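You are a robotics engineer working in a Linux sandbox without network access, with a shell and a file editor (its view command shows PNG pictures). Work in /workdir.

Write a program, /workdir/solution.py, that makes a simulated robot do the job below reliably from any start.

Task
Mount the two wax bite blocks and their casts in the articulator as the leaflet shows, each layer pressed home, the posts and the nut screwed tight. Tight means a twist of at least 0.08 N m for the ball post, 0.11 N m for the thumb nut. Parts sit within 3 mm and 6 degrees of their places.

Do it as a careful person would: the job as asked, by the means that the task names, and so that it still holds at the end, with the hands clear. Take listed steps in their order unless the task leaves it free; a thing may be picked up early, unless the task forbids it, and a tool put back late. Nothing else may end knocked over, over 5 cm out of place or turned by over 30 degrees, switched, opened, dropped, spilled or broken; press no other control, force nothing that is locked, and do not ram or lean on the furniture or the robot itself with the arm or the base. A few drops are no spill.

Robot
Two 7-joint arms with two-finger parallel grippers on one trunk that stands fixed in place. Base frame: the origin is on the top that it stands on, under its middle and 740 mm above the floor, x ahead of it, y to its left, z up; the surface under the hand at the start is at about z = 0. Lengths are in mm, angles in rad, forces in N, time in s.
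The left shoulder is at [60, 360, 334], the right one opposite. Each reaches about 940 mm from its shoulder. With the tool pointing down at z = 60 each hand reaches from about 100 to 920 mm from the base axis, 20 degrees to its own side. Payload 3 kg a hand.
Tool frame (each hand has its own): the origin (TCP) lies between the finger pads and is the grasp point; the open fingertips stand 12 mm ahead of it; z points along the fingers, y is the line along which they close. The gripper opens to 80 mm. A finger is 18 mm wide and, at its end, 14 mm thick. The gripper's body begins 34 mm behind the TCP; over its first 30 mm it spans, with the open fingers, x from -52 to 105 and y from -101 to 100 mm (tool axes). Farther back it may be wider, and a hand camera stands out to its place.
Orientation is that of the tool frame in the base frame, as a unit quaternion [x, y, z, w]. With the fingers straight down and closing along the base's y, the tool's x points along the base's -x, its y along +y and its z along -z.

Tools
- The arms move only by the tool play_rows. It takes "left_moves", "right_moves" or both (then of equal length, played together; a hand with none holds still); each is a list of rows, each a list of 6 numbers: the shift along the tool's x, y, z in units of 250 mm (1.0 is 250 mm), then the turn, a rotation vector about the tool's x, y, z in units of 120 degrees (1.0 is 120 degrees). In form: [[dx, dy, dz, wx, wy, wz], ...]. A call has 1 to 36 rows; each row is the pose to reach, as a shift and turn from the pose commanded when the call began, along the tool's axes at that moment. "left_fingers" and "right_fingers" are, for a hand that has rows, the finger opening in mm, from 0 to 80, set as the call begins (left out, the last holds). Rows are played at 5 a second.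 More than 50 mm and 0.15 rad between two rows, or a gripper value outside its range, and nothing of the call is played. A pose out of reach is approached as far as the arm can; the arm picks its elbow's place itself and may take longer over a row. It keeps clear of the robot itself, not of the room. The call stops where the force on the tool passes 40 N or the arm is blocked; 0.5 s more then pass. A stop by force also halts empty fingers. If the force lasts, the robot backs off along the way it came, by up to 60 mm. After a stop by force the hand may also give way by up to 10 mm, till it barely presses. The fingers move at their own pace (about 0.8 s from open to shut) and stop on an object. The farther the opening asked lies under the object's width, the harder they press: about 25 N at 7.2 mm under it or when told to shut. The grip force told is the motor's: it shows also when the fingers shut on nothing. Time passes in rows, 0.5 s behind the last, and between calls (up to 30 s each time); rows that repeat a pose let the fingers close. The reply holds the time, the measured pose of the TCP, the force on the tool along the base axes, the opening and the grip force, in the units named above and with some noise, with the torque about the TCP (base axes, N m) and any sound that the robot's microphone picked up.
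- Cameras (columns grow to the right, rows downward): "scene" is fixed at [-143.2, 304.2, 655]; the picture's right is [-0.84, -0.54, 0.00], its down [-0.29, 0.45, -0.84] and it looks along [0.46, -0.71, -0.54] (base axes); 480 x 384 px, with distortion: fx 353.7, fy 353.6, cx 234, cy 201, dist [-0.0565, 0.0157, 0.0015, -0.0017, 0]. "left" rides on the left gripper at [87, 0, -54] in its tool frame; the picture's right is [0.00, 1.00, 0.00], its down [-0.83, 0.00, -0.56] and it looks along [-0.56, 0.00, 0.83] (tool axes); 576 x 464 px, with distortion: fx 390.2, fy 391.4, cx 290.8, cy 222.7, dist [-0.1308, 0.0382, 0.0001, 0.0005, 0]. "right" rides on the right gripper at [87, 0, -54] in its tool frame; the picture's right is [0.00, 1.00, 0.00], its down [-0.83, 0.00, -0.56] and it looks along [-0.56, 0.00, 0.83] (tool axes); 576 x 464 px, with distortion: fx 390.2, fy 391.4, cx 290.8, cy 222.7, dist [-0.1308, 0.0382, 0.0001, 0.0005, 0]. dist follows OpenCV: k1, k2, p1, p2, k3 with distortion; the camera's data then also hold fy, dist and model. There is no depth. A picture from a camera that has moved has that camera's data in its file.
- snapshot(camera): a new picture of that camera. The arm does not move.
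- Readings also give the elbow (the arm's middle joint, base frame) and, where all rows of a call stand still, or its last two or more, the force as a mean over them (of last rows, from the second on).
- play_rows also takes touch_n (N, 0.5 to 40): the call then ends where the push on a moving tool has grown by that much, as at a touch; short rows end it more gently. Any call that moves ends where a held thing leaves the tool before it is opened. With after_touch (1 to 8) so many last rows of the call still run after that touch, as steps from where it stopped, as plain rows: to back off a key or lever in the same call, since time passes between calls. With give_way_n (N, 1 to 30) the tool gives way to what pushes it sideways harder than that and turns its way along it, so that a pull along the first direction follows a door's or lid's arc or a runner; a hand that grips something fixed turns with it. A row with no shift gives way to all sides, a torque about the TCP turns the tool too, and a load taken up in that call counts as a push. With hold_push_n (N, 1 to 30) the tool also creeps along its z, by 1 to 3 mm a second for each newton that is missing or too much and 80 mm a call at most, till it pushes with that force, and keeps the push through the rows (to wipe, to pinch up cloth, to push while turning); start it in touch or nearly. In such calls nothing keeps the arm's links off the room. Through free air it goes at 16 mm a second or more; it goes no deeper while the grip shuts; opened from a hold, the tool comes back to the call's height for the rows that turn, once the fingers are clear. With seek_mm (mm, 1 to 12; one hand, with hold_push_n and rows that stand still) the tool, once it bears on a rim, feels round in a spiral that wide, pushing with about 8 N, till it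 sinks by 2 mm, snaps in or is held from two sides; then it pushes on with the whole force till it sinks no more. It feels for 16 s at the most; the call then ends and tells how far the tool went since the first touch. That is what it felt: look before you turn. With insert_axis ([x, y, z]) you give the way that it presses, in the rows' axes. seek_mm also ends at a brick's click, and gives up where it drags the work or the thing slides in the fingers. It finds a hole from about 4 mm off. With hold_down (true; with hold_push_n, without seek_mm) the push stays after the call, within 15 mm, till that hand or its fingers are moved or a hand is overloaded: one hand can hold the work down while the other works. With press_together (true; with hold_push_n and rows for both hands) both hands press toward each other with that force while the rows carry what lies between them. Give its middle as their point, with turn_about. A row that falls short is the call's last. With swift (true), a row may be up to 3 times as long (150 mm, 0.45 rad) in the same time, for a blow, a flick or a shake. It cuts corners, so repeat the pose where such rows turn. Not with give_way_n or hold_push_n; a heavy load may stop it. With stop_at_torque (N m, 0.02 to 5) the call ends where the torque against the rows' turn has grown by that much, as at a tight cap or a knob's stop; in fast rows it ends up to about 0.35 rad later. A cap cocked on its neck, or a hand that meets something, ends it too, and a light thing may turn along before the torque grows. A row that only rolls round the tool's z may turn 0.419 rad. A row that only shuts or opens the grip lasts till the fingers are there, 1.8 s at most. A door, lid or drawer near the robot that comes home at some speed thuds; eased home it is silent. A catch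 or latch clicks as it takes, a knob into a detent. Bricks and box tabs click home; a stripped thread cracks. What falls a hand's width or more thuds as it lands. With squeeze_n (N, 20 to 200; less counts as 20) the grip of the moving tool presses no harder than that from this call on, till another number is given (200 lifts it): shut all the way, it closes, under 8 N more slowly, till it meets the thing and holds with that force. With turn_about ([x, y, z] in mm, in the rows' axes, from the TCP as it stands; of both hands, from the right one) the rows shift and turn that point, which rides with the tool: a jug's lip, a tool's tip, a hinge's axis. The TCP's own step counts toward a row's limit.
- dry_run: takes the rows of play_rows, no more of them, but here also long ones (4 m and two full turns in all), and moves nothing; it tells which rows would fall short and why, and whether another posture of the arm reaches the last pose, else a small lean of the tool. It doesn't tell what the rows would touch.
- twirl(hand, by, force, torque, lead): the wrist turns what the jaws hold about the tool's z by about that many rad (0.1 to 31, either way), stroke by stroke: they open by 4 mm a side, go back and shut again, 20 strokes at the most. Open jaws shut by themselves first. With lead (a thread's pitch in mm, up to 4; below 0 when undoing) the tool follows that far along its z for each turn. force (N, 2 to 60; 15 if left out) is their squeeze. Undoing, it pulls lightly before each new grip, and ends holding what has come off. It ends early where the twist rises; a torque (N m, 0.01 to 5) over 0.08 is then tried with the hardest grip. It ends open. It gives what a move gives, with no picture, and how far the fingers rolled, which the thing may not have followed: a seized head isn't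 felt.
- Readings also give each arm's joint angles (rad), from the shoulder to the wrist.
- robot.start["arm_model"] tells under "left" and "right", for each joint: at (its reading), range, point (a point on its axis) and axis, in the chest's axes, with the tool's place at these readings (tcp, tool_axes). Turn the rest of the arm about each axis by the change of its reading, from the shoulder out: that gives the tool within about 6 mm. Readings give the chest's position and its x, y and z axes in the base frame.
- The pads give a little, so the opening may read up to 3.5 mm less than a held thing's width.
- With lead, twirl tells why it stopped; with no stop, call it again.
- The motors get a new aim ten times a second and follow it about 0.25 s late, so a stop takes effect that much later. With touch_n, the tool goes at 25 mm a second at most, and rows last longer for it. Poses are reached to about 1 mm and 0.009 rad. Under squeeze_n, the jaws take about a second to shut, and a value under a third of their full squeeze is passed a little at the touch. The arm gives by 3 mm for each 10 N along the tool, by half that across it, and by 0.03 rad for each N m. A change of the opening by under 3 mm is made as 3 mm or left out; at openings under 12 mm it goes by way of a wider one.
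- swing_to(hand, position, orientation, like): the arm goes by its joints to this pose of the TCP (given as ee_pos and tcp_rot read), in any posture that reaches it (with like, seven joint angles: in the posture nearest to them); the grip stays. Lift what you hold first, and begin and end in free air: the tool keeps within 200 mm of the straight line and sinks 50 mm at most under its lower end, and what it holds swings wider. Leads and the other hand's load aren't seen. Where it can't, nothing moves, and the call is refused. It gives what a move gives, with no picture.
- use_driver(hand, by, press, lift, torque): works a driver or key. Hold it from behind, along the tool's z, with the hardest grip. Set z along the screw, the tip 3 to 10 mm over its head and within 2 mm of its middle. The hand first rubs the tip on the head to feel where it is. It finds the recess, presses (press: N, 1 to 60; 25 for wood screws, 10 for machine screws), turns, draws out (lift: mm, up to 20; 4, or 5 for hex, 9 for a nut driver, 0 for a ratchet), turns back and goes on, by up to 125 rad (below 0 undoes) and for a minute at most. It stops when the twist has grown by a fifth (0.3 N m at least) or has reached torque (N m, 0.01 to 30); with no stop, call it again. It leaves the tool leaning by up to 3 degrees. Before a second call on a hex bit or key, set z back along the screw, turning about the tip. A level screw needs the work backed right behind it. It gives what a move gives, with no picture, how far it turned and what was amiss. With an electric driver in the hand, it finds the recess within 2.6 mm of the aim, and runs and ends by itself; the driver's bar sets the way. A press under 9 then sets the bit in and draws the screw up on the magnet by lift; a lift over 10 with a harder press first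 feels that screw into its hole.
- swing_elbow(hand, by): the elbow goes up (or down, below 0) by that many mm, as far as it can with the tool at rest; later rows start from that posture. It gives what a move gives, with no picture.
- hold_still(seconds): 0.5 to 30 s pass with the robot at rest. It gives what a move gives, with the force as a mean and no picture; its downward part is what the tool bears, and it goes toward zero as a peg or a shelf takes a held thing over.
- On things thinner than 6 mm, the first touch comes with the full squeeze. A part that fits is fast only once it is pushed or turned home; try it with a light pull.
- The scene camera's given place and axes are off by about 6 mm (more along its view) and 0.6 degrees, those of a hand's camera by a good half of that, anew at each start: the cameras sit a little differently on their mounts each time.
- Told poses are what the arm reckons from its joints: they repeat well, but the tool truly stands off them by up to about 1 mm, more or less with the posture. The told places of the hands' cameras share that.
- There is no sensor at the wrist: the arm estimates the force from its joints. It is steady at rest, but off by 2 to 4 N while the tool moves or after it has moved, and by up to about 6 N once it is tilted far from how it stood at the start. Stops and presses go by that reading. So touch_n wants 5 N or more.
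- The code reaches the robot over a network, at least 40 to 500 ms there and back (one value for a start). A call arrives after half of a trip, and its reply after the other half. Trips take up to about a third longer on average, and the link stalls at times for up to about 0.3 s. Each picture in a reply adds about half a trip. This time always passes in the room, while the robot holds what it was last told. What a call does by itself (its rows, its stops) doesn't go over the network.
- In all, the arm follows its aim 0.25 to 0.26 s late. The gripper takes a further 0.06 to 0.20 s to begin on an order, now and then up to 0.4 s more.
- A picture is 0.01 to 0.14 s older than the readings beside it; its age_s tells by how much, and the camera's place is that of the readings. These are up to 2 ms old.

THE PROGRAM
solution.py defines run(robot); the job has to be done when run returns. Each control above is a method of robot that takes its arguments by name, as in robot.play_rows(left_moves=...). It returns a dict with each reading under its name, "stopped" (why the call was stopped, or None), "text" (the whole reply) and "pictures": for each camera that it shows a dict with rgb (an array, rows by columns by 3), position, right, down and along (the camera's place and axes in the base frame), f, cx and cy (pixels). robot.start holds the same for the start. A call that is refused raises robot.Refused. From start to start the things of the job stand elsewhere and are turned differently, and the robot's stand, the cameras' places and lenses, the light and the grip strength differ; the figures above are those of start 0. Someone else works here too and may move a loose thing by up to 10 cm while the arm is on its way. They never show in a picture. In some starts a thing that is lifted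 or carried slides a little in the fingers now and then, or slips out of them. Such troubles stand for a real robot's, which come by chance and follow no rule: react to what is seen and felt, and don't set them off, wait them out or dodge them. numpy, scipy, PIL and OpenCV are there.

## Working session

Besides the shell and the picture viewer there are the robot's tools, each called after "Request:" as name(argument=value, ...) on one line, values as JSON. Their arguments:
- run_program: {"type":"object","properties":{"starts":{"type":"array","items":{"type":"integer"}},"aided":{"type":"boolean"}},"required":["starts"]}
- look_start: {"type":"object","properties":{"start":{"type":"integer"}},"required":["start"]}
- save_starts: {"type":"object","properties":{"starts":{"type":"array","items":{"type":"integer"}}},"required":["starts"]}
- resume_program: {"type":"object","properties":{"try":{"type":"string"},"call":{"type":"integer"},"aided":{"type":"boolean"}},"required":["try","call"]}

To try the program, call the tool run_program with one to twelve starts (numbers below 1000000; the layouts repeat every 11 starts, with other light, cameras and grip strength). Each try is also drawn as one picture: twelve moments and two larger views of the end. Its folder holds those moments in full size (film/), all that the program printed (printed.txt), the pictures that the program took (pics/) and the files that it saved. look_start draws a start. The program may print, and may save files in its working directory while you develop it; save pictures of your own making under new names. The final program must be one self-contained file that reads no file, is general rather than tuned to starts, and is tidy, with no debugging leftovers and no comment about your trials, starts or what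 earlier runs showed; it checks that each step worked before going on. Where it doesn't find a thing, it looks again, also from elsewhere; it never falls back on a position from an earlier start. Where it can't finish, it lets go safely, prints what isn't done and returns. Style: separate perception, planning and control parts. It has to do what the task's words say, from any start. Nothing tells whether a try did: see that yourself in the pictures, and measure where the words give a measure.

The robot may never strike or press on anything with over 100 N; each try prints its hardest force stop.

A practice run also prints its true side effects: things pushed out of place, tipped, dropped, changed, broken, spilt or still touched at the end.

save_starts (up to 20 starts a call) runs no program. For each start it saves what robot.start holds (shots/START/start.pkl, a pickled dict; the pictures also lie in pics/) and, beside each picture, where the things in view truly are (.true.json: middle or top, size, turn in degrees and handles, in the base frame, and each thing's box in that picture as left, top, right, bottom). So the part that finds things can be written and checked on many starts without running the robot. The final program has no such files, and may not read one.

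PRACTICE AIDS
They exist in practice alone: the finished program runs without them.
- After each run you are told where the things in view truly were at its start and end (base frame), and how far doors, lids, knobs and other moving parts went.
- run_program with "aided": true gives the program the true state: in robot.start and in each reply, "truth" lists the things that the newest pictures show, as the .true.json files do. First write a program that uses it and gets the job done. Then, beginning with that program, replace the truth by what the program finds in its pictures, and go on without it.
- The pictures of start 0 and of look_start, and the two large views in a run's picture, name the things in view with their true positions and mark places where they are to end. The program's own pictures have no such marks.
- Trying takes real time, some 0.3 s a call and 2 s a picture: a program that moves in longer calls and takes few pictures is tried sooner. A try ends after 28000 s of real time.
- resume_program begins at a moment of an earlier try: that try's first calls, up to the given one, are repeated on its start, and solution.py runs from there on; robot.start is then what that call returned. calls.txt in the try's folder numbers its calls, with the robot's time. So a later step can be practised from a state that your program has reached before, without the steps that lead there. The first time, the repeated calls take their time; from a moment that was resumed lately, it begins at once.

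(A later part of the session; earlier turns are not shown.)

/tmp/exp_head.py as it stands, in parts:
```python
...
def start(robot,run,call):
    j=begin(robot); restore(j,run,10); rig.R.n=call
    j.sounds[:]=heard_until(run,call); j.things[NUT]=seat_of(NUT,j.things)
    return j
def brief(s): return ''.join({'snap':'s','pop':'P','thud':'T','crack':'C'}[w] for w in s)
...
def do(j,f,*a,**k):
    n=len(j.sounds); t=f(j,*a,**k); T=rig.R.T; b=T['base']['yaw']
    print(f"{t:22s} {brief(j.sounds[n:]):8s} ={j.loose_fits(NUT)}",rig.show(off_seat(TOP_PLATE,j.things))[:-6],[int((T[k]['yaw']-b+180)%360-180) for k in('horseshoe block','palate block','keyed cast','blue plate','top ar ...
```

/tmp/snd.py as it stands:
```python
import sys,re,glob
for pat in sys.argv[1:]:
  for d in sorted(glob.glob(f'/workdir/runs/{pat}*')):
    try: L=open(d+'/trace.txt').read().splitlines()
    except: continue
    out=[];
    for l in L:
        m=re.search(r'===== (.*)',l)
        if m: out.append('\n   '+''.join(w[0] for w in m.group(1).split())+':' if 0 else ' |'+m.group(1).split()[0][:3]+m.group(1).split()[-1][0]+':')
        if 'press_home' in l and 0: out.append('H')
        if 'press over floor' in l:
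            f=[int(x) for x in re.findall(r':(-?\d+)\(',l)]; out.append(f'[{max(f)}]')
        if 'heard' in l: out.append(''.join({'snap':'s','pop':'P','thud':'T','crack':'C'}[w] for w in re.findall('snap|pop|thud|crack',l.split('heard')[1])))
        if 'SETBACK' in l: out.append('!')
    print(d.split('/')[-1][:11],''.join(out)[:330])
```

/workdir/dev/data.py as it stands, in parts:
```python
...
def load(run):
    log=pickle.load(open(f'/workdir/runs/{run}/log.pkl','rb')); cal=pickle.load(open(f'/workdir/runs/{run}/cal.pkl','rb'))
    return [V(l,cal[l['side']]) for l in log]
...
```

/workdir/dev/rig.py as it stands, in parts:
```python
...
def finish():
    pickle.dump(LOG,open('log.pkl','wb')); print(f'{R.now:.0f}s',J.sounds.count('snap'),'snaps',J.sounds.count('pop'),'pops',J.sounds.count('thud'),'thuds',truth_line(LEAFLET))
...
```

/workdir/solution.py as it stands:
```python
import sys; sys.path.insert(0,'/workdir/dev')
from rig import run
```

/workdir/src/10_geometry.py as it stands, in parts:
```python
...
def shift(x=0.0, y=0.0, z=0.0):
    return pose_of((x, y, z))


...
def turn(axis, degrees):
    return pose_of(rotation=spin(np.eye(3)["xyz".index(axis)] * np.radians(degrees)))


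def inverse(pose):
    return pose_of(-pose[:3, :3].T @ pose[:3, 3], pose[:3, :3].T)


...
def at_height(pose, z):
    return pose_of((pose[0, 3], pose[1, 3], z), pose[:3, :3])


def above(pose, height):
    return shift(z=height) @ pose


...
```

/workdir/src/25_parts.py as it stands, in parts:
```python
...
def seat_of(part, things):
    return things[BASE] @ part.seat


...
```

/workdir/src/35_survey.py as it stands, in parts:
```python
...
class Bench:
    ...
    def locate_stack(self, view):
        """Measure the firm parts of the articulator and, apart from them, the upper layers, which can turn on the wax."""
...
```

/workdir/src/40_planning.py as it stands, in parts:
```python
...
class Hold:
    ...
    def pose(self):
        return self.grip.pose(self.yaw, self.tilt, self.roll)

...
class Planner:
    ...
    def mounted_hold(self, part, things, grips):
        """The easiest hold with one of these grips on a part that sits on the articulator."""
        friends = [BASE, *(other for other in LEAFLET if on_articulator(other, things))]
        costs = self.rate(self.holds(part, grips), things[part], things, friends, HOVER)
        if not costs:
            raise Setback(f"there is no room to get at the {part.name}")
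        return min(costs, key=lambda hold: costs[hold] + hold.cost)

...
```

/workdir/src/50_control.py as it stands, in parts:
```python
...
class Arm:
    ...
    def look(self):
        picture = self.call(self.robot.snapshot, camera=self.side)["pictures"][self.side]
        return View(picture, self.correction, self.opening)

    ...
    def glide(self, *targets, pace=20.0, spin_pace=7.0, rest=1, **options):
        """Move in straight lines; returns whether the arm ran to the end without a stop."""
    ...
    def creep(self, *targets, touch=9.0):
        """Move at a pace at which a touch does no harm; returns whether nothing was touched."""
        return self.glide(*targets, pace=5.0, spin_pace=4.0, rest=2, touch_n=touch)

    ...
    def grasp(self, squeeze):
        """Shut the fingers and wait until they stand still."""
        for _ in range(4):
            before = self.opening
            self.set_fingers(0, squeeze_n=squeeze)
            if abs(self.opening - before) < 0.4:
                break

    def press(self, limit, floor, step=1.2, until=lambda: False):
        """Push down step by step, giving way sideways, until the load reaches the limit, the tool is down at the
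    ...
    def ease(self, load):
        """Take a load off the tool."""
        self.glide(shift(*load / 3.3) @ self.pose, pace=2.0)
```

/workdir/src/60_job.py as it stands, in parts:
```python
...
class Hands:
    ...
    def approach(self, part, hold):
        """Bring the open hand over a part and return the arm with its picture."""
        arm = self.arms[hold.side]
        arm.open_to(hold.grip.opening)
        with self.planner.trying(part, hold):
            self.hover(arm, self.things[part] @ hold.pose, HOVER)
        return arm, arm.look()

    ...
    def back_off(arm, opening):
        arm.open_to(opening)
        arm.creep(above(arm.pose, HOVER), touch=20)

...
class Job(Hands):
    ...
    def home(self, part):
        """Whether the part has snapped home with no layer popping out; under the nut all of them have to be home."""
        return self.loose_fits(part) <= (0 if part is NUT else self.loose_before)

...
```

Request:
run_program(starts=[119,120,121,122,123,124,125,126])

```text
start 119: the program ran to its end; ended at 1914 s after 832 calls; force stops 0; side effects: none; picture: runs/101_start119/film.png
truly, at the start (base frame, mm): articulator base middle [288.0, -158.0, 12.0], turned -96.0 degrees; articulator top arm middle [461.0, -161.0, 9.0], turned -1.0 degrees; incisal pin middle [394.0, -392.0, 69.0], turned -94.0 degrees; white-topped mounting plate middle [165.0, -31.0, 13.0], turned -88.0 degrees; horseshoe master cast middle [326.0, -19.0, 14.0], turned -93.0 degrees; horseshoe bite block middle [441.0, 6.0, 10.0], turned -59.0 degrees; palate bite block middle [143.0, -226.0, 10.0], turned -85.0 degrees; keyed master cast middle [333.0, -304.0, 13.0], turned -98.0 degrees; blue-topped mounting plate middle [455.0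, -296.0, 19.0], turned -99.0 degrees; ball post middle [288.0, -384.0, 64.0], turned 86.0 degrees; ball post middle [343.0, -388.0, 64.0], turned 86.0 degrees; incisal table middle [242.0, 55.0, 7.0], turned 76.0 degrees; thumb nut middle [306.0, 60.0, 8.0], turned 82.0 degrees; bite leaflet middle [646.0, -118.0, 133.0], turned -90.0 degrees; post holder middle [343.0, -388.0, 17.0], turned -94.0 degrees; orange towel middle [251.0, -583.0, 18.0], its own corners [[272.0, -569.0, 3.0], [321.0, -685.0, 12.0], [185.0, -613.0, 6.0], [235.0, -440.0, 3.0]], 34% lying open
truly, at the end (base frame, mm): articulator base middle [289.0, -157.0, 12.0], turned -96.0 degrees; articulator top arm middle [291.0, -157.0, 128.0], turned -96.0 degrees; incisal pin middle [226.0, -150.0, 90.0], turned 86.0 degrees; white-topped mounting plate middle [293.0, -157.0, 26.0], turned -96.0 degrees; horseshoe master cast middle [292.0, -157.0, 47.0], turned -96.0 degrees; horseshoe bite block middle [287.0, -156.0, 64.0], turned -99.0 degrees; palate bite block middle [287.0, -157.0, 85.0], turned -94.0 degrees; keyed master cast middle [293.0, -157.0, 101.0], turned -95.0 degrees; blue-topped mounting plate middle [294.0, -157.0, 127.0], turned -95.0 degrees; ball post middle [362.0, -114.0, 71.0], turned -8.0 degrees; ball post middle [352.0, -213.0, 71.0], turned -136.0 degrees; incisal table middle [226.0, -150.0, 20.0], turned -20.0 degrees; thumb nut middle [294.0, -157.0, 144.0], turned -98.0 degrees
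The articulator is assembled.
1914s 15 snaps 8 pops 0 thuds

start 120: the program ran to its end; ended at 1653 s after 668 calls; force stops 0; side effects: none; picture: runs/101_start120/film.png
truly, at the start (base frame, mm): articulator base middle [285.0, -170.0, 12.0], turned -95.0 degrees; articulator top arm middle [475.0, -162.0, 9.0], turned 0.0 degrees; incisal pin middle [322.0, -382.0, 69.0], turned -93.0 degrees; white-topped mounting plate middle [161.0, -34.0, 13.0], turned -113.0 degrees; horseshoe master cast middle [328.0, -23.0, 14.0], turned -102.0 degrees; horseshoe bite block middle [452.0, -3.0, 10.0], turned -55.0 degrees; palate bite block middle [121.0, -184.0, 10.0], turned -102.0 degrees; keyed master cast middle [314.0, -301.0, 13.0], turned -87.0 degrees; blue-topped mounting plate middle [451.0, -325.0, 19.0], turned -113.0 degrees; ball post middle [216.0, -376.0, 64.0], turned 87.0 degrees; ball post middle [271.0, -379.0, 64.0], turned 87.0 degrees; incisal table middle [249.0, -38.0, 7.0], turned 57.0 degrees; thumb nut middle [327.0, 58.0, 8.0], turned 81.0 degrees; bite leaflet middle [648.0, -152.0, 133.0], turned -90.0 degrees; post holder middle [271.0, -379.0, 17.0], turned -93.0 degrees; orange towel middle [251.0, -583.0, 18.0], its own corners [[272.0, -569.0, 3.0], [321.0, -685.0, 12.0], [185.0, -613.0, 6.0], [235.0, -440.0, 3.0]], 34% lying open
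truly, at the end (base frame, mm): articulator base middle [285.0, -170.0, 12.0], turned -94.0 degrees; articulator top arm middle [287.0, -172.0, 128.0], turned -93.0 degrees; incisal pin middle [221.0, -168.0, 90.0], turned 87.0 degrees; white-topped mounting plate middle [290.0, -171.0, 26.0], turned -94.0 degrees; horseshoe master cast middle [289.0, -171.0, 47.0], turned -94.0 degrees; horseshoe bite block middle [283.0, -170.0, 64.0], turned -96.0 degrees; palate bite block middle [283.0, -171.0, 85.0], turned -93.0 degrees; keyed master cast middle [289.0, -172.0, 100.0], turned -96.0 degrees; blue-topped mounting plate middle [289.0, -172.0, 127.0], turned -96.0 degrees; ball post middle [350.0, -226.0, 71.0], turned 4.0 degrees; ball post middle [357.0, -126.0, 71.0], turned -45.0 degrees; incisal table middle [222.0, -166.0, 20.0], turned 112.0 degrees; thumb nut middle [289.0, -172.0, 144.0], turned -153.0 degrees
Trying again: the blue-topped plate is not where it was.
The articulator is assembled.
1653s 11 snaps 4 pops 0 thuds

start 121: the program ran to its end; ended at 1932 s after 856 calls; force stops 0; side effects: none; picture: runs/101_start121/film.png
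truly, at the start (base frame, mm): articulator base middle [262.0, -453.0, 12.0], turned -86.0 degrees; articulator top arm middle [475.0, -462.0, 9.0], turned 0.0 degrees; incisal pin middle [270.0, -672.0, 69.0], turned -90.0 degrees; white-topped mounting plate middle [184.0, -316.0, 13.0], turned -89.0 degrees; horseshoe master cast middle [315.0, -329.0, 14.0], turned -90.0 degrees; horseshoe bite block middle [400.0, -329.0, 10.0], turned -84.0 degrees; palate bite block middle [239.0, -591.0, 10.0], turned -95.0 degrees; keyed master cast middle [336.0, -592.0, 13.0], turned -76.0 degrees; blue-topped mounting plate middle [434.0, -611.0, 19.0], turned -103.0 degrees; ball post middle [163.0, -673.0, 64.0], turned 90.0 degrees; ball post middle [218.0, -672.0, 64.0], turned 90.0 degrees; incisal table middle [155.0, -234.0, 7.0], turned 80.0 degrees; thumb nut middle [301.0, -236.0, 8.0], turned 99.0 degrees; flask lid middle [490.0, -30.0, 6.0], turned -90.0 degrees; flask ring middle [372.0, -45.0, 23.0], turned -93.0 degrees; clamp spring middle [491.0, 90.0, 21.0], turned -90.0 degrees
truly, at the end (base frame, mm): articulator base middle [400.0, -457.0, 12.0], turned -92.0 degrees; articulator top arm middle [402.0, -457.0, 128.0], turned -92.0 degrees; incisal pin middle [337.0, -454.0, 90.0], turned -63.0 degrees; white-topped mounting plate middle [405.0, -457.0, 26.0], turned -92.0 degrees; horseshoe master cast middle [404.0, -457.0, 47.0], turned -92.0 degrees; horseshoe bite block middle [399.0, -457.0, 64.0], turned -91.0 degrees; palate bite block middle [399.0, -457.0, 85.0], turned -90.0 degrees; keyed master cast middle [404.0, -457.0, 101.0], turned -91.0 degrees; blue-topped mounting plate middle [405.0, -457.0, 127.0], turned -91.0 degrees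; ball post middle [471.0, -410.0, 71.0], turned 165.0 degrees; ball post middle [467.0, -510.0, 71.0], turned -125.0 degrees; incisal table middle [337.0, -455.0, 20.0], turned 128.0 degrees; thumb nut middle [405.0, -457.0, 144.0], turned -78.0 degrees
The articulator is assembled.
1932s 21 snaps 14 pops 0 thuds

start 122: the program ran to its end; ended at 2259 s after 1072 calls; force stops 4, the hardest at 67 N; side effects: none; picture: runs/101_start122/film.png
truly, at the start (base frame, mm): articulator base middle [254.0, -170.0, 12.0], turned -93.0 degrees; articulator top arm middle [475.0, -162.0, 9.0], turned 0.0 degrees; incisal pin middle [399.0, -375.0, 69.0], turned -78.0 degrees; white-topped mounting plate middle [216.0, -39.0, 13.0], turned -92.0 degrees; horseshoe master cast middle [317.0, -34.0, 14.0], turned -95.0 degrees; horseshoe bite block middle [418.0, -25.0, 10.0], turned -84.0 degrees; palate bite block middle [205.0, -299.0, 10.0], turned -110.0 degrees; keyed master cast middle [321.0, -295.0, 13.0], turned -88.0 degrees; blue-topped mounting plate middle [410.0, -295.0, 19.0], turned -89.0 degrees; ball post middle [295.0, -397.0, 64.0], turned 102.0 degrees; ball post middle [349.0, -386.0, 64.0], turned 102.0 degrees; incisal table middle [150.0, 20.0, 7.0], turned 93.0 degrees; thumb nut middle [430.0, 44.0, 8.0], turned 108.0 degrees; bite leaflet middle [642.0, -160.0, 133.0], turned -90.0 degrees; knock-out disc middle [435.0, 130.0, 4.0], turned -90.0 degrees; post holder middle [349.0, -386.0, 17.0], turned -78.0 degrees
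truly, at the end (base frame, mm): articulator base middle [255.0, -169.0, 12.0], turned -94.0 degrees; articulator top arm middle [258.0, -169.0, 128.0], turned -94.0 degrees; incisal pin middle [192.0, -165.0, 90.0], turned -57.0 degrees; white-topped mounting plate middle [260.0, -170.0, 26.0], turned -94.0 degrees; horseshoe master cast middle [259.0, -170.0, 47.0], turned -93.0 degrees; horseshoe bite block middle [254.0, -169.0, 64.0], turned -94.0 degrees; palate bite block middle [254.0, -170.0, 85.0], turned -95.0 degrees; keyed master cast middle [260.0, -170.0, 101.0], turned -94.0 degrees; blue-topped mounting plate middle [260.0, -170.0, 127.0], turned -94.0 degrees; ball post middle [321.0, -224.0, 71.0], turned -92.0 degrees; ball post middle [328.0, -125.0, 71.0], turned -55.0 degrees; incisal table middle [193.0, -165.0, 20.0], turned 130.0 degrees; thumb nut middle [261.0, -170.0, 144.0], turned -155.0 degrees
Not done: a layer was not heard to snap home.
2259s 25 snaps 19 pops 0 thuds

start 123: the program ran to its end; ended at 2105 s after 853 calls; force stops 0; side effects: none; picture: runs/101_start123/film.png
truly, at the start (base frame, mm): articulator base middle [259.0, -172.0, 12.0], turned -89.0 degrees; articulator top arm middle [475.0, -162.0, 9.0], turned 0.0 degrees; incisal pin middle [359.0, -383.0, 69.0], turned -85.0 degrees; white-topped mounting plate middle [151.0, -41.0, 13.0], turned -83.0 degrees; horseshoe master cast middle [329.0, -13.0, 14.0], turned -83.0 degrees; horseshoe bite block middle [450.0, -10.0, 10.0], turned -72.0 degrees; palate bite block middle [179.0, -301.0, 10.0], turned -105.0 degrees; keyed master cast middle [315.0, -300.0, 13.0], turned -74.0 degrees; blue-topped mounting plate middle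 [469.0, -296.0, 19.0], turned -90.0 degrees; ball post middle [252.0, -393.0, 64.0], turned 95.0 degrees; ball post middle [307.0, -387.0, 64.0], turned 95.0 degrees; incisal table middle [250.0, 11.0, 7.0], turned 70.0 degrees; thumb nut middle [364.0, 63.0, 8.0], turned 88.0 degrees; bite leaflet middle [648.0, -182.0, 133.0], turned -89.0 degrees; orange towel middle [251.0, -583.0, 18.0], its own corners [[272.0, -569.0, 3.0], [321.0, -685.0, 12.0], [185.0, -613.0, 6.0], [235.0, -440.0, 3.0]], 34% lying open; post holder middle [307.0, -387.0, 17.0], turned -85.0 degrees
truly, at the end (base frame, mm): articulator base middle [260.0, -171.0, 12.0], turned -91.0 degrees; articulator top arm middle [263.0, -172.0, 128.0], turned -90.0 degrees; incisal pin middle [197.0, -171.0, 90.0], turned -70.0 degrees; white-topped mounting plate middle [265.0, -172.0, 26.0], turned -91.0 degrees; horseshoe master cast middle [264.0, -171.0, 47.0], turned -90.0 degrees; horseshoe bite block middle [258.0, -171.0, 64.0], turned -93.0 degrees; palate bite block middle [259.0, -172.0, 85.0], turned -89.0 degrees; keyed master cast middle [264.0, -172.0, 101.0], turned -91.0 degrees; blue-topped mounting plate middle [265.0, -172.0, 127.0], turned -91.0 degrees; ball post middle [329.0, -122.0, 71.0], turned 98.0 degrees; ball post middle [328.0, -222.0, 71.0], turned -159.0 degrees; incisal table middle [197.0, -171.0, 20.0], turned 13.0 degrees; thumb nut middle [265.0, -172.0, 144.0], turned -65.0 degrees
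Trying again: the horseshoe cast was held back as it was lifted.
The articulator is assembled.
2105s 14 snaps 7 pops 0 thuds

start 124: the program ran to its end; ended at 1072 s after 607 calls; force stops 0; side effects: none; picture: runs/101_start124/film.png
truly, at the start (base frame, mm): articulator base middle [302.0, -163.0, 12.0], turned -96.0 degrees; articulator top arm middle [475.0, -162.0, 9.0], turned 0.0 degrees; incisal pin middle [346.0, -383.0, 69.0], turned -81.0 degrees; white-topped mounting plate middle [158.0, -108.0, 13.0], turned -81.0 degrees; horseshoe master cast middle [320.0, -16.0, 14.0], turned -98.0 degrees; horseshoe bite block middle [461.0, -2.0, 10.0], turned -78.0 degrees; palate bite block middle [212.0, -298.0, 10.0], turned -100.0 degrees; keyed master cast middle [343.0, -299.0, 13.0], turned -88.0 degrees; blue-topped mounting plate middle [477.0, -305.0, 19.0], turned -71.0 degrees; ball post middle [241.0, -399.0, 64.0], turned 99.0 degrees; ball post middle [295.0, -390.0, 64.0], turned 99.0 degrees; incisal table middle [138.0, 9.0, 7.0], turned 115.0 degrees; thumb nut middle [430.0, 64.0, 8.0], turned 90.0 degrees; bite leaflet middle [642.0, -160.0, 133.0], turned -90.0 degrees; orange towel middle [251.0, -583.0, 18.0], its own corners [[272.0, -569.0, 3.0], [321.0, -685.0, 12.0], [185.0, -613.0, 6.0], [235.0, -440.0, 3.0]], 34% lying open; post holder middle [295.0, -390.0, 17.0], turned -81.0 degrees
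truly, at the end (base frame, mm): articulator base middle [300.0, -163.0, 12.0], turned -96.0 degrees; articulator top arm middle [475.0, -162.0, 9.0], turned 0.0 degrees; incisal pin middle [346.0, -383.0, 69.0], turned -81.0 degrees; white-topped mounting plate middle [155.0, -127.0, 13.0], turned -82.0 degrees; horseshoe master cast middle [320.0, -16.0, 14.0], turned -98.0 degrees; horseshoe bite block middle [461.0, -2.0, 10.0], turned -78.0 degrees; palate bite block middle [212.0, -298.0, 10.0], turned -100.0 degrees; keyed master cast middle [343.0, -299.0, 13.0], turned -88.0 degrees; blue-topped mounting plate middle [477.0, -305.0, 19.0], turned -71.0 degrees; ball post middle [241.0, -399.0, 64.0], turned 99.0 degrees; ball post middle [295.0, -390.0, 64.0], turned 99.0 degrees; incisal table middle [138.0, 9.0, 7.0], turned 115.0 degrees; thumb nut middle [430.0, 64.0, 8.0], turned 90.0 degrees
Trying again: the white-topped plate does not go down onto its seat.
Trying again: the white-topped plate does not go down onto its seat.
Trying again: the white-topped plate does not go down onto its seat.
Trying again: the white-topped plate does not go down onto its seat.
Trying again: the white-topped plate does not go down onto its seat.
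Trying again: the white-topped plate does not go down onto its seat.
Trying again: the white-topped plate does not go down onto its seat.
Stopped: the white-topped plate does not go down onto its seat. Not done: white-topped plate, horseshoe cast, horseshoe bite block, palate bite block, keyed cast, blue-topped plate, first ball post, second ball post, incisal table, top arm, thumb nut, incisal pin.
1072s 0 snaps 0 pops 0 thuds

start 125: the program ran to its end; ended at 2216 s after 979 calls; force stops 3, the hardest at 65 N; side effects: none; picture: runs/101_start125/film.png
truly, at the start (base frame, mm): articulator base middle [277.0, -470.0, 12.0], turned -87.0 degrees; articulator top arm middle [458.0, -461.0, 9.0], turned 0.0 degrees; incisal pin middle [284.0, -694.0, 69.0], turned -97.0 degrees; white-topped mounting plate middle [204.0, -323.0, 13.0], turned -98.0 degrees; horseshoe master cast middle [324.0, -325.0, 14.0], turned -96.0 degrees; horseshoe bite block middle [434.0, -308.0, 10.0], turned -80.0 degrees; palate bite block middle [193.0, -594.0, 10.0], turned -81.0 degrees; keyed master cast middle [312.0, -594.0, 13.0], turned -80.0 degrees; blue-topped mounting plate middle [396.0, -637.0, 19.0], turned -93.0 degrees; ball post middle [179.0, -682.0, 64.0], turned 83.0 degrees; ball post middle [233.0, -688.0, 64.0], turned 83.0 degrees; incisal table middle [258.0, -246.0, 7.0], turned 82.0 degrees; thumb nut middle [311.0, -250.0, 8.0], turned 95.0 degrees; flask lid middle [490.0, -30.0, 6.0], turned -90.0 degrees; knock-out disc middle [435.0, -170.0, 4.0], turned -90.0 degrees; flask ring middle [372.0, -45.0, 23.0], turned -93.0 degrees
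truly, at the end (base frame, mm): articulator base middle [398.0, -461.0, 12.0], turned -96.0 degrees; articulator top arm middle [401.0, -461.0, 129.0], turned -96.0 degrees; incisal pin middle [335.0, -454.0, 90.0], turned -64.0 degrees; white-topped mounting plate middle [403.0, -462.0, 26.0], turned -97.0 degrees; horseshoe master cast middle [402.0, -461.0, 47.0], turned -97.0 degrees; horseshoe bite block middle [397.0, -461.0, 64.0], turned -98.0 degrees; palate bite block middle [397.0, -461.0, 85.0], turned -99.0 degrees; keyed master cast middle [402.0, -462.0, 101.0], turned -97.0 degrees; blue-topped mounting plate middle [403.0, -462.0, 128.0], turned -97.0 degrees; ball post middle [462.0, -518.0, 71.0], turned -168.0 degrees; ball post middle [472.0, -418.0, 71.0], turned -108.0 degrees; incisal table middle [335.0, -455.0, 20.0], turned -104.0 degrees; thumb nut middle [403.0, -462.0, 145.0], turned -120.0 degrees
The articulator is assembled.
2216s 17 snaps 10 pops 0 thuds

start 126: the program ran to its end; ended at 1962 s after 786 calls; force stops 0; side effects: none; picture: runs/101_start126/film.png
truly, at the start (base frame, mm): articulator base middle [303.0, -149.0, 12.0], turned -89.0 degrees; articulator top arm middle [475.0, -162.0, 9.0], turned 0.0 degrees; incisal pin middle [372.0, -380.0, 69.0], turned -92.0 degrees; white-topped mounting plate middle [158.0, -69.0, 13.0], turned -94.0 degrees; horseshoe master cast middle [329.0, -21.0, 14.0], turned -93.0 degrees; horseshoe bite block middle [475.0, -29.0, 10.0], turned -77.0 degrees; palate bite block middle [164.0, -193.0, 10.0], turned -66.0 degrees; keyed master cast middle [314.0, -291.0, 13.0], turned -85.0 degrees; blue-topped mounting plate middle [464.0, -320.0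, 19.0], turned -90.0 degrees; ball post middle [265.0, -376.0, 64.0], turned 88.0 degrees; ball post middle [320.0, -378.0, 64.0], turned 88.0 degrees; incisal table middle [373.0, 49.0, 7.0], turned 89.0 degrees; thumb nut middle [322.0, 63.0, 8.0], turned 86.0 degrees; post holder middle [320.0, -378.0, 17.0], turned -92.0 degrees; bite leaflet middle [642.0, -160.0, 133.0], turned -90.0 degrees; orange towel middle [251.0, -583.0, 18.0], its own corners [[272.0, -569.0, 3.0], [321.0, -685.0, 12.0], [185.0, -613.0, 6.0], [235.0, -440.0, 3.0]], 34% lying open
truly, at the end (base frame, mm): articulator base middle [303.0, -149.0, 12.0], turned -89.0 degrees; articulator top arm middle [306.0, -150.0, 128.0], turned -89.0 degrees; incisal pin middle [213.0, -229.0, 5.0], turned -111.0 degrees; white-topped mounting plate middle [308.0, -149.0, 26.0], turned -89.0 degrees; horseshoe master cast middle [306.0, -149.0, 47.0], turned -88.0 degrees; horseshoe bite block middle [301.0, -149.0, 64.0], turned -91.0 degrees; palate bite block middle [301.0, -149.0, 85.0], turned -91.0 degrees; keyed master cast middle [307.0, -149.0, 101.0], turned -91.0 degrees; blue-topped mounting plate middle [308.0, -149.0, 127.0], turned -91.0 degrees; ball post middle [371.0, -98.0, 71.0], turned 126.0 degrees; ball post middle [372.0, -198.0, 71.0], turned -155.0 degrees; incisal table middle [240.0, -150.0, 20.0], turned -43.0 degrees; thumb nut middle [308.0, -149.0, 144.0], turned -80.0 degrees
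Trying again: the white-topped plate is not where it was.
Trying again: the left arm was stopped on its way.
Trying again: there is no room to take the incisal pin and put it on.
Trying again: there is no room to take the incisal pin and put it on.
Trying again: there is no room to take the incisal pin and put it on.
Trying again: there is no room to take the incisal pin and put it on.
Trying again: there is no room to take the incisal pin and put it on.
Trying again: there is no room to take the incisal pin and put it on.
Stopped: there is no room to take the incisal pin and put it on. Not done: incisal pin.
1962s 11 snaps 4 pops 1 thuds
```

```bash
cd /workdir; head -62 runs/101_start124/trace.txt | cut -c1-190 | grep -v camera_corr; echo ......; awk '/===== incisal pin/{f=1} f' runs/101_start126/trace.txt | cut -c1-220 | head -32
```

```text
[16 25s] survey ()
[29 43s] towards_room . -> <articulator base inf - > - @None>
[29 43s] ===== white-topped plate
[29 43s] towards_mounting white-topped plate . -> <white-topped plate 0.0 l w58 y0 t0 r0 > l w58 y0 t0 r0 @[ 305.  -161.3   14.   -95.6    0. ]>
[29 43s] take white-topped plate l w58 y0 t0 r0
[34 79s]      fit locate s=0.79 n=372 d=[ 3.5 -0.5 -3.4  0.   0.   3.5]
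[37 86s]    grasp w=57.9 f=40.0
[40 91s] put_on l w58 y0 t0 r0
[41 91s]      fit measure_held s=0.71 n=492 d=[ 3.1 -0.2 -2.8  0.6  0.3 -0.3]
[43 94s]      fit measure_held s=0.71 n=493 d=[ 0.   0.  -0.  -0.1 -0.  -0. ]
[43 94s]      fit locate_group s=0.71 n=594 d=[ 4.9  2.2 -2.6 -0.   0.  -0.2]
[46 98s]    ! stopped in row 4 (left hand): the force on the tool changed by as much as was asked; the commanded pose now lies on the row's line, as far along as the tool got
[56 111s]    press over floor 11.0:2(1) 10.9:6(2) 10.9:7(2) 11.1:7(1) 11.1:11(2) 11.1:14(2) 11.1:14(2) 11.0:16(2) 11.0:18(1) 10.9:21(3)
[57 113s] lower [ 306.5 -168.8   23.7   33.1  179.3] -> 7.87
[59 114s]      fit measure_held s=0.70 n=492 d=[ 0.   0.  -0.3 -0.1  0.8 -0.1]
[59 114s]      fit measure_held s=0.70 n=492 d=[-0.1  0.  -4.3 -0.1  0.8 -0.1]
[59 114s]      fit measure_held s=0.42 n=478 d=[ 1.1 -0.3  1.9  0.1 -3.5  0.7]
[59 114s]      fit measure_held s=0.43 n=478 d=[ 1.3 -0.2 -2.1  0.1 -3.5  0.7]
[59 114s]      fit measure_held s=0.41 n=472 d=[ 1.3 -0.1 -5.5 -0.5 -2.7  0. ]
[59 114s]      fit measure_held s=0.33 n=454 d=[-1.3  0.6 -5.2 -2.1 -0.7 -0.4]
[59 114s]      fit measure_held s=0.26 n=435 d=[ 0.2 -0.2 -3.5  1.8  2.2  1.7]
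[61 116s]      fit measure_held s=0.72 n=492 d=[ 0.1  0.  -0.  -0.   0.1 -0.1]
[61 116s]      fit locate_group s=0.69 n=588 d=[ 0.1 -0.1 -2.4 -0.1  0.  -0. ]
[64 120s]    ! stopped in row 4 (left hand): the force on the tool changed by as much as was asked; the commanded pose now lies on the row's line, as far along as the tool got
[73 132s]    press over floor 10.7:2(1) 10.7:5(1) 10.7:7(2) 10.7:8(1) 10.7:12(1) 10.7:14(2) 10.7:15(1) 10.8:19(2) 10.7:23(4)
[74 134s] lower [ 306.4 -169.    23.6  -52.1  178.7] -> 7.68
[75 135s] SETBACK the white-topped plate does not go down onto its seat
[75 135s] come_clear
[76 137s] set_down [ 158.4 -110.3   -2.2  -81.     0. ] l w58 y0 t0 r0
[81 142s]      fit measure_held s=0.70 n=493 d=[ 0.   0.  -0.2  0.2  0.3  0. ]
[85 149s]    press over floor 6.6:1(0) 6.5:3(0) 6.5:6(1)
[89 158s] survey ()
[103 176s] ===== white-topped plate
[103 176s] towards_mounting white-topped plate . -> <white-topped plate 0.0 l w58 y0 t0 r0 > l w58 y0 t0 r0 @[ 304.9 -161.1   13.2  -95.6    0. ]>
[103 176s] take white-topped plate l w58 y0 t0 r0
[108 211s]      fit locate s=0.79 n=370 d=[ 3.5 -0.1 -3.8  0.   0.   4.5]
[111 218s]    grasp w=57.9 f=40.0
[114 223s] put_on l w58 y0 t0 r0
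[115 223s]      fit measure_held s=0.71 n=493 d=[ 2.6  0.2 -2.8  0.4  0.4  0.1]
[117 226s]      fit measure_held s=0.72 n=493 d=[ 0.   0.  -0.  -0.1 -0.1  0. ]
[117 226s]      fit locate_group s=0.69 n=584 d=[ 5.1  2.3 -2.7 -0.1  0.  -0.2]
[129 242s]    press over floor 10.9:2(1) 10.9:5(3) 10.9:6(2) 10.9:8(1) 10.9:12(4) 10.9:12(2) 10.8:20(4) 10.7:20(2) 10.6:20(3)
[130 243s] lower [ 306.5 -168.8   23.9   27.6  179.7] -> 7.59
[132 244s]      fit measure_held s=0.68 n=492 d=[ 0.   0.  -0.4  0.1  0.6  0. ]
[132 244s]      fit measure_held s=0.68 n=493 d=[-0.   0.  -4.4  0.1  0.6  0. ]
[132 244s]      fit measure_held s=0.39 n=477 d=[ 1.1 -0.   2.4 -0.6 -2.7 -0.2]
[132 244s]      fit measure_held s=0.38 n=473 d=[ 1.3 -0.1 -1.4 -0.5 -2.4 -0.1]
[132 244s]      fit measure_held s=0.39 n=471 d=[ 1.1 -0.2 -4.3  0.  -1.   0.7]
[132 244s]      fit measure_held s=0.29 n=447 d=[-2.  -0.7 -3.5  0.7  0.8 -0.3]
[132 244s]      fit measure_held s=0.26 n=434 d=[ 0.4 -0.2 -3.6  1.3  2.4  1.5]
[134 246s]      fit measure_held s=0.69 n=493 d=[ 0.1 -0.  -0.  -0.   0.1 -0. ]
[134 246s]      fit measure_held s=0.69 n=492 d=[ 0.  0. -4. -0.  0. -0.]
[134 246s]      fit measure_held s=0.69 n=492 d=[ 0.  0. -8. -0.  0. -0.]
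[134 246s]      fit measure_held s=0.32 n=468 d=[ 1.  -0.1  0.6 -0.6 -0.2 -0.1]
[134 246s]      fit measure_held s=0.32 n=467 d=[ 1.  -0.1 -3.3 -0.5 -0.2 -0.1]
[134 246s]      fit measure_held s=0.27 n=429 d=[ 0.6 -0.4  0.8  1.6  1.8  1.9]
[134 246s]      fit measure_held s=0.28 n=426 d=[-0.4 -0.1 -1.  -0.5  5.3 -0.9]
[134 246s]      fit locate_group s=0.66 n=599 d=[-0.  -0.  -2.7 -0.   0.   0. ]
[146 262s]    press over floor 10.9:3(1) 10.8:4(1) 10.8:8(2) 10.8:10(2) 10.8:13(1) 10.9:12(1) 10.9:15(1) 10.8:16(2) 10.7:23(6)
[147 264s] lower [ 306.5 -168.9   23.6  -45.5  179.2] -> 7.75
......
[678 1598s] ===== incisal pin
[678 1598s] towards_mounting incisal pin . -> <incisal pin 0.1 l w14 y180 t-7 r0 > l w14 y200 t-7 r0 @[ 239.3 -151.    26.5  -88.5    0. ]>
[678 1598s] take incisal pin l w14 y180 t-7 r0
[682 1617s]      fit locate s=0.92 n=351 d=[-0.2 -0.4 -0.2  0.   0.  -0. ]
[682 1617s]      fit locate s=0.92 n=132 d=[ 0.3  0.6 -0.  -3.3 -0.6 -0. ]
[685 1624s]    grasp w=13.0 f=30.4
[687 1630s]    ! heard: thud | stopped (left hand): the held thing left the tool; the commanded pose is now the measured one
[687 1630s] SETBACK the left arm was stopped on its way
[687 1630s] come_clear
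[687 1630s] SETBACK the incisal pin slipped out of the fingers
[687 1630s] survey (white-topped plate, horseshoe cast, horseshoe bite block, palate bite block, keyed cast, blue-topped plate, first ball post, second ball post, incisal table, top arm, thumb nut)
[701 1650s] ===== incisal pin
[701 1650s] towards_mounting incisal pin . -> <incisal pin inf - > - @None>
[701 1650s] SETBACK there is no room to take the incisal pin and put it on
[701 1650s] come_clear
[701 1650s] survey (white-topped plate, horseshoe cast, horseshoe bite block, palate bite block, keyed cast, blue-topped plate, first ball post, second ball post, incisal table, top arm, thumb nut)
[715 1694s] ===== incisal pin
[715 1694s] towards_mounting incisal pin . -> <incisal pin inf - > - @None>
[715 1694s] SETBACK there is no room to take the incisal pin and put it on
[715 1694s] come_clear
[715 1694s] survey (white-topped plate, horseshoe cast, horseshoe bite block, palate bite block, keyed cast, blue-topped plate, first ball post, second ball post, incisal table, top arm, thumb nut)
[729 1740s] ===== incisal pin
[729 1740s] towards_mounting incisal pin . -> <incisal pin inf - > - @None>
[729 1740s] SETBACK there is no room to take the incisal pin and put it on
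[729 1740s] come_clear
[729 1740s] survey (white-topped plate, horseshoe cast, horseshoe bite block, palate bite block, keyed cast, blue-topped plate, first ball post, second ball post, incisal table, top arm, thumb nut)
[743 1790s] ===== incisal pin
[743 1790s] towards_mounting incisal pin . -> <incisal pin inf - > - @None>
[743 1790s] SETBACK there is no room to take the incisal pin and put it on
[743 1790s] come_clear
[743 1790s] survey (white-topped plate, horseshoe cast, horseshoe bite block, palate bite block, keyed cast, blue-topped plate, first ball post, second ball post, incisal table, top arm, thumb nut)
[757 1836s] ===== incisal pin
```

```bash
cd /workdir; python3 /tmp/nut.py 101; python3 /tmp/snd.py 101 | cut -c1-150
```

```text
119 g25 [5] [6] [8] [7] T P Ps =29 STR T =1 [17] P s [17] [18] P P sss [15] P s [15] P s [15] P s [13] |i [2] [7]
120 g35 [7] T P s PP ss P =30 s [13] |i [1] [5]
121 g29 P s [5] P s T P 3P 4s =29 STR T =1 [16] P s [19] P s PP [29] s s P [16] s P s [22] P s P [15] s PPs s [23] s |i [1] [6]
122 g29 [6] [7] T 12P Ps 20s P =29 STR T =1 Ps P [17] s [17] P s P Ps ss [21] P sP [15] [21] PP ** [14] ss [24] P s [21] PP ** [22] ss [18] |i [1] [5] [16] [16] [20] [16] [22] [16] [25] PP ** ss [20] PP ** [24] ss [20]
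123 g31 [9] [8] [6] [5] [5] [8] T 5P =29 STR T =1 STR T =1 P [17] s P [16] s P sP [21] s P [17] s P [21] s s [14] |i [0] [5]
125 g40 [5] T =28 [17] [20] [21] [18] [21] [17] [23] [19] PPPP ** [28] ss sss [3] |i [1] P [6] Ps [16] [15] [20] P s [15] [20] P P ** [10] sss
126 g30 [5] T 2P s 11P =28 STR T =1 P [16] s P [18] s s [14] |i T |i |i |i |i |i |i |i
101_start11  |whip:![20]s[17] |horc:s[15] |horb:s[0] |palb:s[2] |keyc:[1]s[2] |blup:[1]s[16] |firp:[5] |secp:[7][6] |inct:s[15] |topa:[1][6] |thun:[5]
101_start12  |whip:s[17] |horc:s[16] |horb:s[4] |palb:[6]s[4] |keyc:[0]s[3] |blup:! |blup:[0]s[16] |firp:[5] |secp:![9] |inct:s[18] |topa:[2][8] |thun
101_start12 [6] |whip:[20]s[5] |horc:s[16] |horb:s[1] |palb:s[0] |keyc:[1]s[1] |blup:[0]s[13] |firp:[7] |secp:[6] |inct:!s[17] |topa:[0][8] |thun:!Ps[
101_start12  |whip:s[13] |horc:s[15] |horb:s[2] |palb:!s[4] |keyc:[0]s[3] |blup:[0]s[13] |firp:![6] |secp:[5] |inct:s[19] |topa:[6][1][7] |thun:[6][7]
101_start12  |whip:s[15] |horc:!! |horc:s[16] |horb:s[2] |palb:[5]s[2] |keyc:[0]s[3] |blup:[0]s[19] |firp:[7] |secp:[9] |inct:s[17] |topa:[0][6] |thun
101_start12  |whip:[21][23]![6] |whip:[20][23]![6] |whip:[22][21]![6] |whip:[22][26]![7] |whip:[22][26]![8] |whip:[24][21]![7] |whip:[20][23]![6] |whi
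101_start12 [6] |whip:s[11] |horc:s[19] |horb:s[1] |palb:sP[11][10] |keyc:[2]s[2] |blup:[1]s[18] |firp:[6] |secp:[7] |inct:s[22] |topa:[0][7] |thun:!!
101_start12  |whip:! |whip:s[13] |horc:s[13] |horb:s[1] |palb:s[0] |keyc:[0]s[0] |blup:[1]s[12] |firp:[5][8][7][6][7][5] |secp:[6] |inct:s[18] |topa:[
```

```bash
cd /workdir; python3 - <<'EOF'
import pickle
L=pickle.load(open('runs/100_start103/log.pkl','rb'))
print(L[0]['truth'][3])
for e in L[::3]:
    T={t['name']:t for t in e['truth']}
    print(e['n'],*[f"{T[k]['centre']}{T[k]['yaw']}{T[k].get('foot_top_z')}".replace('.0','').replace(' ','') for k in('articulator base','white-topped mounting plate','horseshoe master cast','horseshoe bite block','palate bite block','keyed master cast','blue-topped mounting plate') if k in T])
EOF
grep -n "heard\|=====\|SETBACK" runs/097_start103/trace.txt | cut -c1-70 | head -60 | awk '{$1=$1};1' | sed 's/! heard://' | tr '\n' ';'
```

```text
{'name': 'white-topped mounting plate', 'centre': [400.0, -468.0, 27.0], 'size': [70.0, 58.0, 25.0], 'yaw': -93.0, 'tilt': 0, 'foot_top_z': [14.0, 39.0]}
826 [395,-468,12]-93[0,23] [400,-468,27]-93[14,39] [399,-468,48]-93[34,62] [392,-468,65]-94[54,75] [393,-468,85]-96[75,96] [398,-468,101]-94[88,115] [399,-468,128]-94[109,147]
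861 [395,-467,12]-92[0,23] [400,-468,27]-92[14,39] [399,-467,48]-92[34,62] [393,-468,65]-93[54,75] [393,-467,85]-95[75,96] [398,-468,101]-94[88,114] [399,-468,127]-94[109,146]
878 [395,-467,12]-92[0,23] [400,-467,27]-92[14,39] [399,-467,48]-92[34,62] [392,-467,65]-93[54,75] [393,-467,85]-95[75,96] [398,-468,101]-94[88,114] [399,-468,127]-94[109,146]
906 [395,-467,12]-92[0,23] [400,-467,27]-91[14,39] [399,-467,48]-91[34,62] [392,-468,65]-92[54,75] [392,-467,85]-94[75,96] [398,-468,101]-93[88,114] [399,-468,127]-93[109,146]
933 [395,-467,12]-92[0,23] [400,-467,27]-91[14,39] [399,-467,48]-91[34,62] [392,-468,65]-92[54,75] [393,-467,85]-94[75,96] [399,-467,101]-92[88,114] [400,-467,127]-92[109,146]
959 [395,-467,12]-92[0,23] [400,-467,27]-91[14,39] [399,-467,48]-91[34,62] [392,-468,65]-92[54,75] [394,-467,85]-93[75,96] [399,-467,101]-92[88,114] [400,-467,127]-92[109,146]
984 [395,-467,12]-92[0,23] [400,-467,27]-91[14,39] [399,-467,48]-91[34,62] [393,-468,65]-92[54,75] [394,-467,85]-93[75,96] [399,-467,101]-92[88,114] [400,-467,127]-92[109,146]
1010 [395,-467,12]-92[0,23] [400,-467,27]-91[14,39] [399,-467,48]-91[34,62] [392,-468,65]-92[54,75] [394,-467,85]-93[75,96] [399,-467,101]-92[88,114] [400,-467,127]-92[109,146]
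1032 [395,-467,12]-92[0,23] [400,-467,27]-91[14,39] [399,-467,48]-91[34,62] [392,-467,65]-92[54,75] [394,-467,85]-93[75,96] [399,-467,101]-92[88,114] [400,-467,127]-92[109,146]
1062 [395,-467,12]-92[0,23] [400,-467,27]-91[14,39] [399,-467,48]-91[34,62] [393,-468,65]-92[54,75] [394,-467,85]-93[75,96] [399,-467,101]-92[88,114] [400,-467,127]-92[109,146]
1078 [395,-467,12]-92[0,23] [400,-467,27]-91[14,39] [399,-467,48]-91[34,62] [392,-468,65]-91[54,75] [394,-467,85]-93[75,96] [399,-467,101]-92[88,114] [400,-467,127]-92[109,146]
1112 [395,-467,12]-92[0,23] [400,-467,27]-91[14,39] [399,-467,48]-91[34,62] [393,-467,65]-92[54,75] [394,-467,85]-94[75,96] [399,-467,101]-92[88,114] [400,-467,127]-92[109,146]
17:[62 137s] ===== white-topped plate;26:[86 189s]  snap;34:[90 195s] ===== horseshoe cast;55:[111 230s]  snap;63:[115 236s] ===== horseshoe bite block;84:[140 277s]  snap;92:[144 282s] ===== palate bite block;113:[172 333s]  snap, pop;114:[173 334s]  snap;116:[174 336s]  pop;118:[175 337s]  snap;124:[177 340s] ===== keyed cast;143:[215 399s]  snap;149:[218 404s] ===== blue-topped plate;167:[252 454s] SETBACK the blue-topped plate does not go down onto its;173:[282 498s] ===== blue-topped plate;190:[313 560s] SETBACK the blue-topped plate does not go down onto its;196:[343 603s] ===== blue-topped plate;205:[363 652s]  pop;216:[383 680s]  snap;217:[388 686s]  pop, snap;218:[389 687s]  snap;220:[390 690s]  pop;226:[392 692s] ===== first ball post;251:[469 933s] ===== second ball post;276:[653 1508s] ===== incisal table;285:[680 1564s]  snap;293:[684 1571s] ===== top arm;309:[723 1631s] ===== thumb nut;315:[734 1666s] SETBACK the left arm refused a call (it found no way t;376:[913 2166s]  pop, pop, pop, snap;377:[914 2167s]  pop;378:[915 2169s]  snap, snap, snap;379:[920 2175s]  pop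, pop | stopped in row 3 (right hand):;381:[921 2177s]  snap, snap;397:[957 2238s]  pop, snap, pop | stopped in row 3 (right h;399:[958 2240s]  snap, snap;404:[960 2243s] ===== incisal pin;
```

```bash
cd /workdir; for r in 097_start103 101_start125 101_start122; do echo $r; grep "=====\|press over\|heard\| lower " runs/$r/trace.txt | awk '/first ball/{exit} {print}' | sed 's/\[[0-9]* [0-9]*s\] *//; s/press over floor//; s/! heard://; s/lower.*->/->/' | tr '\n' ' ' | sed 's/=====/\n/g' | cut -c1-420; echo; done
```

```text
097_start103
 6.3:-0(0) 5.4:-0(1) 4.7:1(1) 4.4:3(0) 4.3:7(1) 
 white-topped plate  snap  7.5:0(0) 6.2:0(0) 5.7:3(1) 5.6:5(2) 5.2:8(2) 5.1:12(3) 4.0:11(2) -> 0.98 
 horseshoe cast  snap  8.1:1(2) 7.1:1(3) 6.7:3(4) 5.8:5(4) 5.7:6(1) 5.4:9(1) 4.5:12(3) -> 1.53 
 horseshoe bite block  snap  7.4:0(0) 7.4:0(0) 6.5:-0(1) 5.6:-0(0) 5.6:-0(0) 4.2:-1(1) 2.8:-2(1) -> -0.23 
 palate bite block  snap, pop  snap  8.0:0(1) 8.0:1(1) 7.0:0(1) 6.1:0(2) 6.1:0(2) 5.4:1(1) 4.4:2(2) 4.1:2(2) 3.7:3(1) 3.2:3(2) 2.9:6(4)  pop -> -0.11  snap 
 keyed cast  2.0:0(1) 2.0:0(1) 0.8:1(1) 0.5:1(1) -0.6:1(2) -> 2.36  snap  14.6:0(0) 13.6:1(1) 12.6:0(1) 11.5:1(0) 9.9:0(1) 8.9:0(1) 
 blue-topped plate  1.4:0(0) 1.3:3(0) 1.3:6(2) -> 5.90  2.2:-0(0) 2.2:2(1) 2.2:5(2) -> 6.83  6.7:0(0) 5.7:1(0) 4.3:1(1) 3.7:1(1) 3.7:6(1) 
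 blue-topped plate  2.2:4(1) -> 6.78  2.1:3(1) 2.1:3(1) 2.1:6(2) -> 6.72  6.3:0(1) 4.8:1(0) 4.1:0(0) 3.9:3(0) 3.8:6(0) 
 blue-topped plate  pop  1.6:-0(0) 1.1:1(1) -0.3:0(1) -> 4.29  snap  pop, snap  snap  14.3:0(0) 13.2:-0(0) 12.2:-0(1) 11.3:-0(0) 9.7:-0(1) 9.4:2(1) 9.2:5(1) 9.0:7(1) 8.9:10(1) 8.8:12(1) 6.9:10(2) 6.9:14(1) 6.8:17(2) 6.9:19(1) 6.9:21(2) 6.9:24(1) 6.8:28(1)  pop 

101_start125
 7.2:0(0) 5.9:0(1) 4.7:0(1) 4.1:2(1) 3.8:4(1) 3.8:6(0) 
 white-topped plate  snap  7.6:0(1) 6.3:0(3) 5.7:2(4) 5.6:5(5) 5.2:6(3) 4.5:10(5) 3.9:11(2) -> 0.93 
 horseshoe cast  snap  8.0:0(1) 6.6:-0(2) 6.1:3(2) 6.0:5(2) 5.6:11(4) 5.6:10(2) 5.1:14(3) 5.0:15(1) 4.3:19(1) -> 1.32 
 horseshoe bite block  snap  7.9:-1(0) 7.8:-0(0) 7.0:0(0) 5.7:0(1) 5.7:0(1) 4.7:0(1) 4.0:1(2) 4.0:1(2) 2.8:-0(1) -> -0.21 
 palate bite block  snap, pop  8.3:-0(0) 7.4:0(0) 6.3:1(1) 6.3:1(1) 5.2:1(1) 4.6:2(1) 4.1:2(1) 4.2:4(1) 4.6:4(2) 4.3:5(1) 4.1:7(0) 3.6:7(1) 3.6:11(1) -> 0.58  14.6:-0(0) 13.5:0(0) 12.3:-0(1) 12.0:3(2) 11.9:6(2) 12.0:8(2) 11.8:10(2) 11.2:0(1) 
 keyed cast  2.2:-0(0) 1.1:0(1) 0.8:-0(1) 0.3:-0(1) -0.2:2(1) -> 2.75  snap  14.5:0(0) 13.6:1(1) 12.1:1(0) 11.0:1(1) 9.8:1(0) 9.0:2(1) 
 blue-topped plate  1.1:0(0) -0.2:1(1) -> 4.37  snap  15.0:0(1) 13.9:0(0) 12.5:0(1) 11.5:0(0) 10.4:0(0) 9.9:3(1) 9.7:6(1) 9.6:8(1) 8.2:13(2) 8.2:11(1) 8.2:13(2) 8.1:15(1) 7.2:18(2) 

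101_start122

 white-topped plate  snap  7.3:0(0) 5.9:-1(3) 5.7:-1(2) 4.8:1(1) 4.4:5(2) 4.3:8(4) 4.0:9(2) 3.9:12(3) 3.8:13(1) 2.9:12(1) -> -0.11 
 horseshoe cast  snap  7.9:0(0) 7.2:2(2) 5.4:1(3) 4.9:3(4) 4.8:5(5) 4.6:8(4) 4.4:10(2) 4.2:12(2) 4.2:13(1) 4.1:15(1) 3.2:14(2) -> 0.15 
 horseshoe bite block  snap  8.4:-0(0) 8.4:-0(0) 7.2:0(0) 6.2:1(1) 6.3:1(1) 5.0:0(0) 4.6:2(0) 4.5:2(1) 3.5:2(2) -> 0.51 
 palate bite block  snap  8.2:0(0) 7.4:0(0) 6.0:0(1) 6.0:0(1) 5.2:0(1) 4.3:2(2) 4.3:2(2) 4.0:3(2) 3.3:4(3) -> 0.34 
 keyed cast  2.6:0(0) 1.9:-1(1) 1.3:-1(1) 0.6:-1(1) -0.1:-1(3) -> 2.88  snap  15.5:-1(0) 14.4:-0(0) 13.0:-1(1) 11.9:-1(1) 10.8:-0(1) 10.3:1(2) 9.1:3(2) 
 blue-topped plate  0.6:0(0) 0.4:0(0) 0.1:0(0) -1.8:-0(2) -> 2.83  snap  15.2:0(0) 13.9:0(1) 12.8:-0(0) 11.7:0(0) 10.3:0(1) 10.0:2(1) 9.9:5(1) 9.9:6(1) 9.8:8(1) 9.6:10(1) 8.6:13(4) 
```

```bash
cd /workdir; grep -n "press_home thumb\|tighten thumb\|straighten$" runs/101_start122/trace.txt | head; cat >> /tmp/exp_head.py <<'EOF'
def reseat(j,lift=6,dx=0,dy=0,yaw=0,push=8):
    hold=j.planner.mounted_hold(TOP_PLATE,j.things,[ASTRIDE_TOP_ARM])
    arm,view=j.approach(TOP_PLATE,hold); seen=j.bench.locate_stack(view)
    arm.creep(above(seen@hold.pose,20),seen@hold.pose); n=len(j.sounds); F0=arm.force; arm.grasp(200); z0=arm.pose[2,3]; o=[]
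    def note(t):
        nonlocal n
        o.append(t+brief(j.sounds[n:])); n=len(j.sounds)
    note('g')
    goal=seat_of(TOP_PLATE,j.things)@shift(dx,dy)@turn("z",yaw)
    arm.glide(above(arm.pose,lift),pace=0.7,rest=2); arm.look(); T=rig.R.T
    note(f'up{(arm.force-F0)[2]:.0f}N'+str([int(T[k]['foot_top_z'][0]) for k in('white plate','horseshoe cast','horseshoe block','palate block','keyed cast','blue plate')]).replace(' ',''))
    arm.glide(at_height(goal,seen[2,3])@inverse(seen)@arm.pose,pace=0.7,spin_pace=1,rest=2); note('m')
    arm.glide(above(arm.pose,-lift+1),pace=0.5,rest=2); note('d')
    load=np.zeros(3)
    if not j.home(NUT): load=arm.press(push,z0-4,0.7,lambda:j.home(NUT)); note(f'p{load[2]:.0f}@{arm.pose[2,3]-z0:.1f}'); arm.ease(load); note('e')
    j.back_off(arm,80); note('o'); j.bench.locate_stack(arm.look()); return f'reseat{lift},{dx},{dy},{yaw} '+' '.join(o)
EOF
cat /tmp/exp_head.py > solution.py; cat >> solution.py <<'EOF'
def run(robot):
    j=start(robot,'097_start103',822)
    try:
        for a in ((6,0,0,0),(6,0,-1.5,0),(6,0,1.5,0),(6,1.5,0,0),(6,-1.5,0,0),(6,0,0,2),(8,0,0,0),(6,0,0,0)):
            do(j,reseat,*a,14)
            if j.home(NUT): do(j,tight)
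    except Exception: print(traceback.format_exc()[-300:])
    finally: finish()
EOF
```

```text
172:[241 394s] straighten
294:[516 1084s] tighten thumb nut
319:[595 1429s] straighten
330:[608 1451s] tighten thumb nut
344:[619 1481s] press_home thumb nut
466:[868 1931s] press_home thumb nut
```

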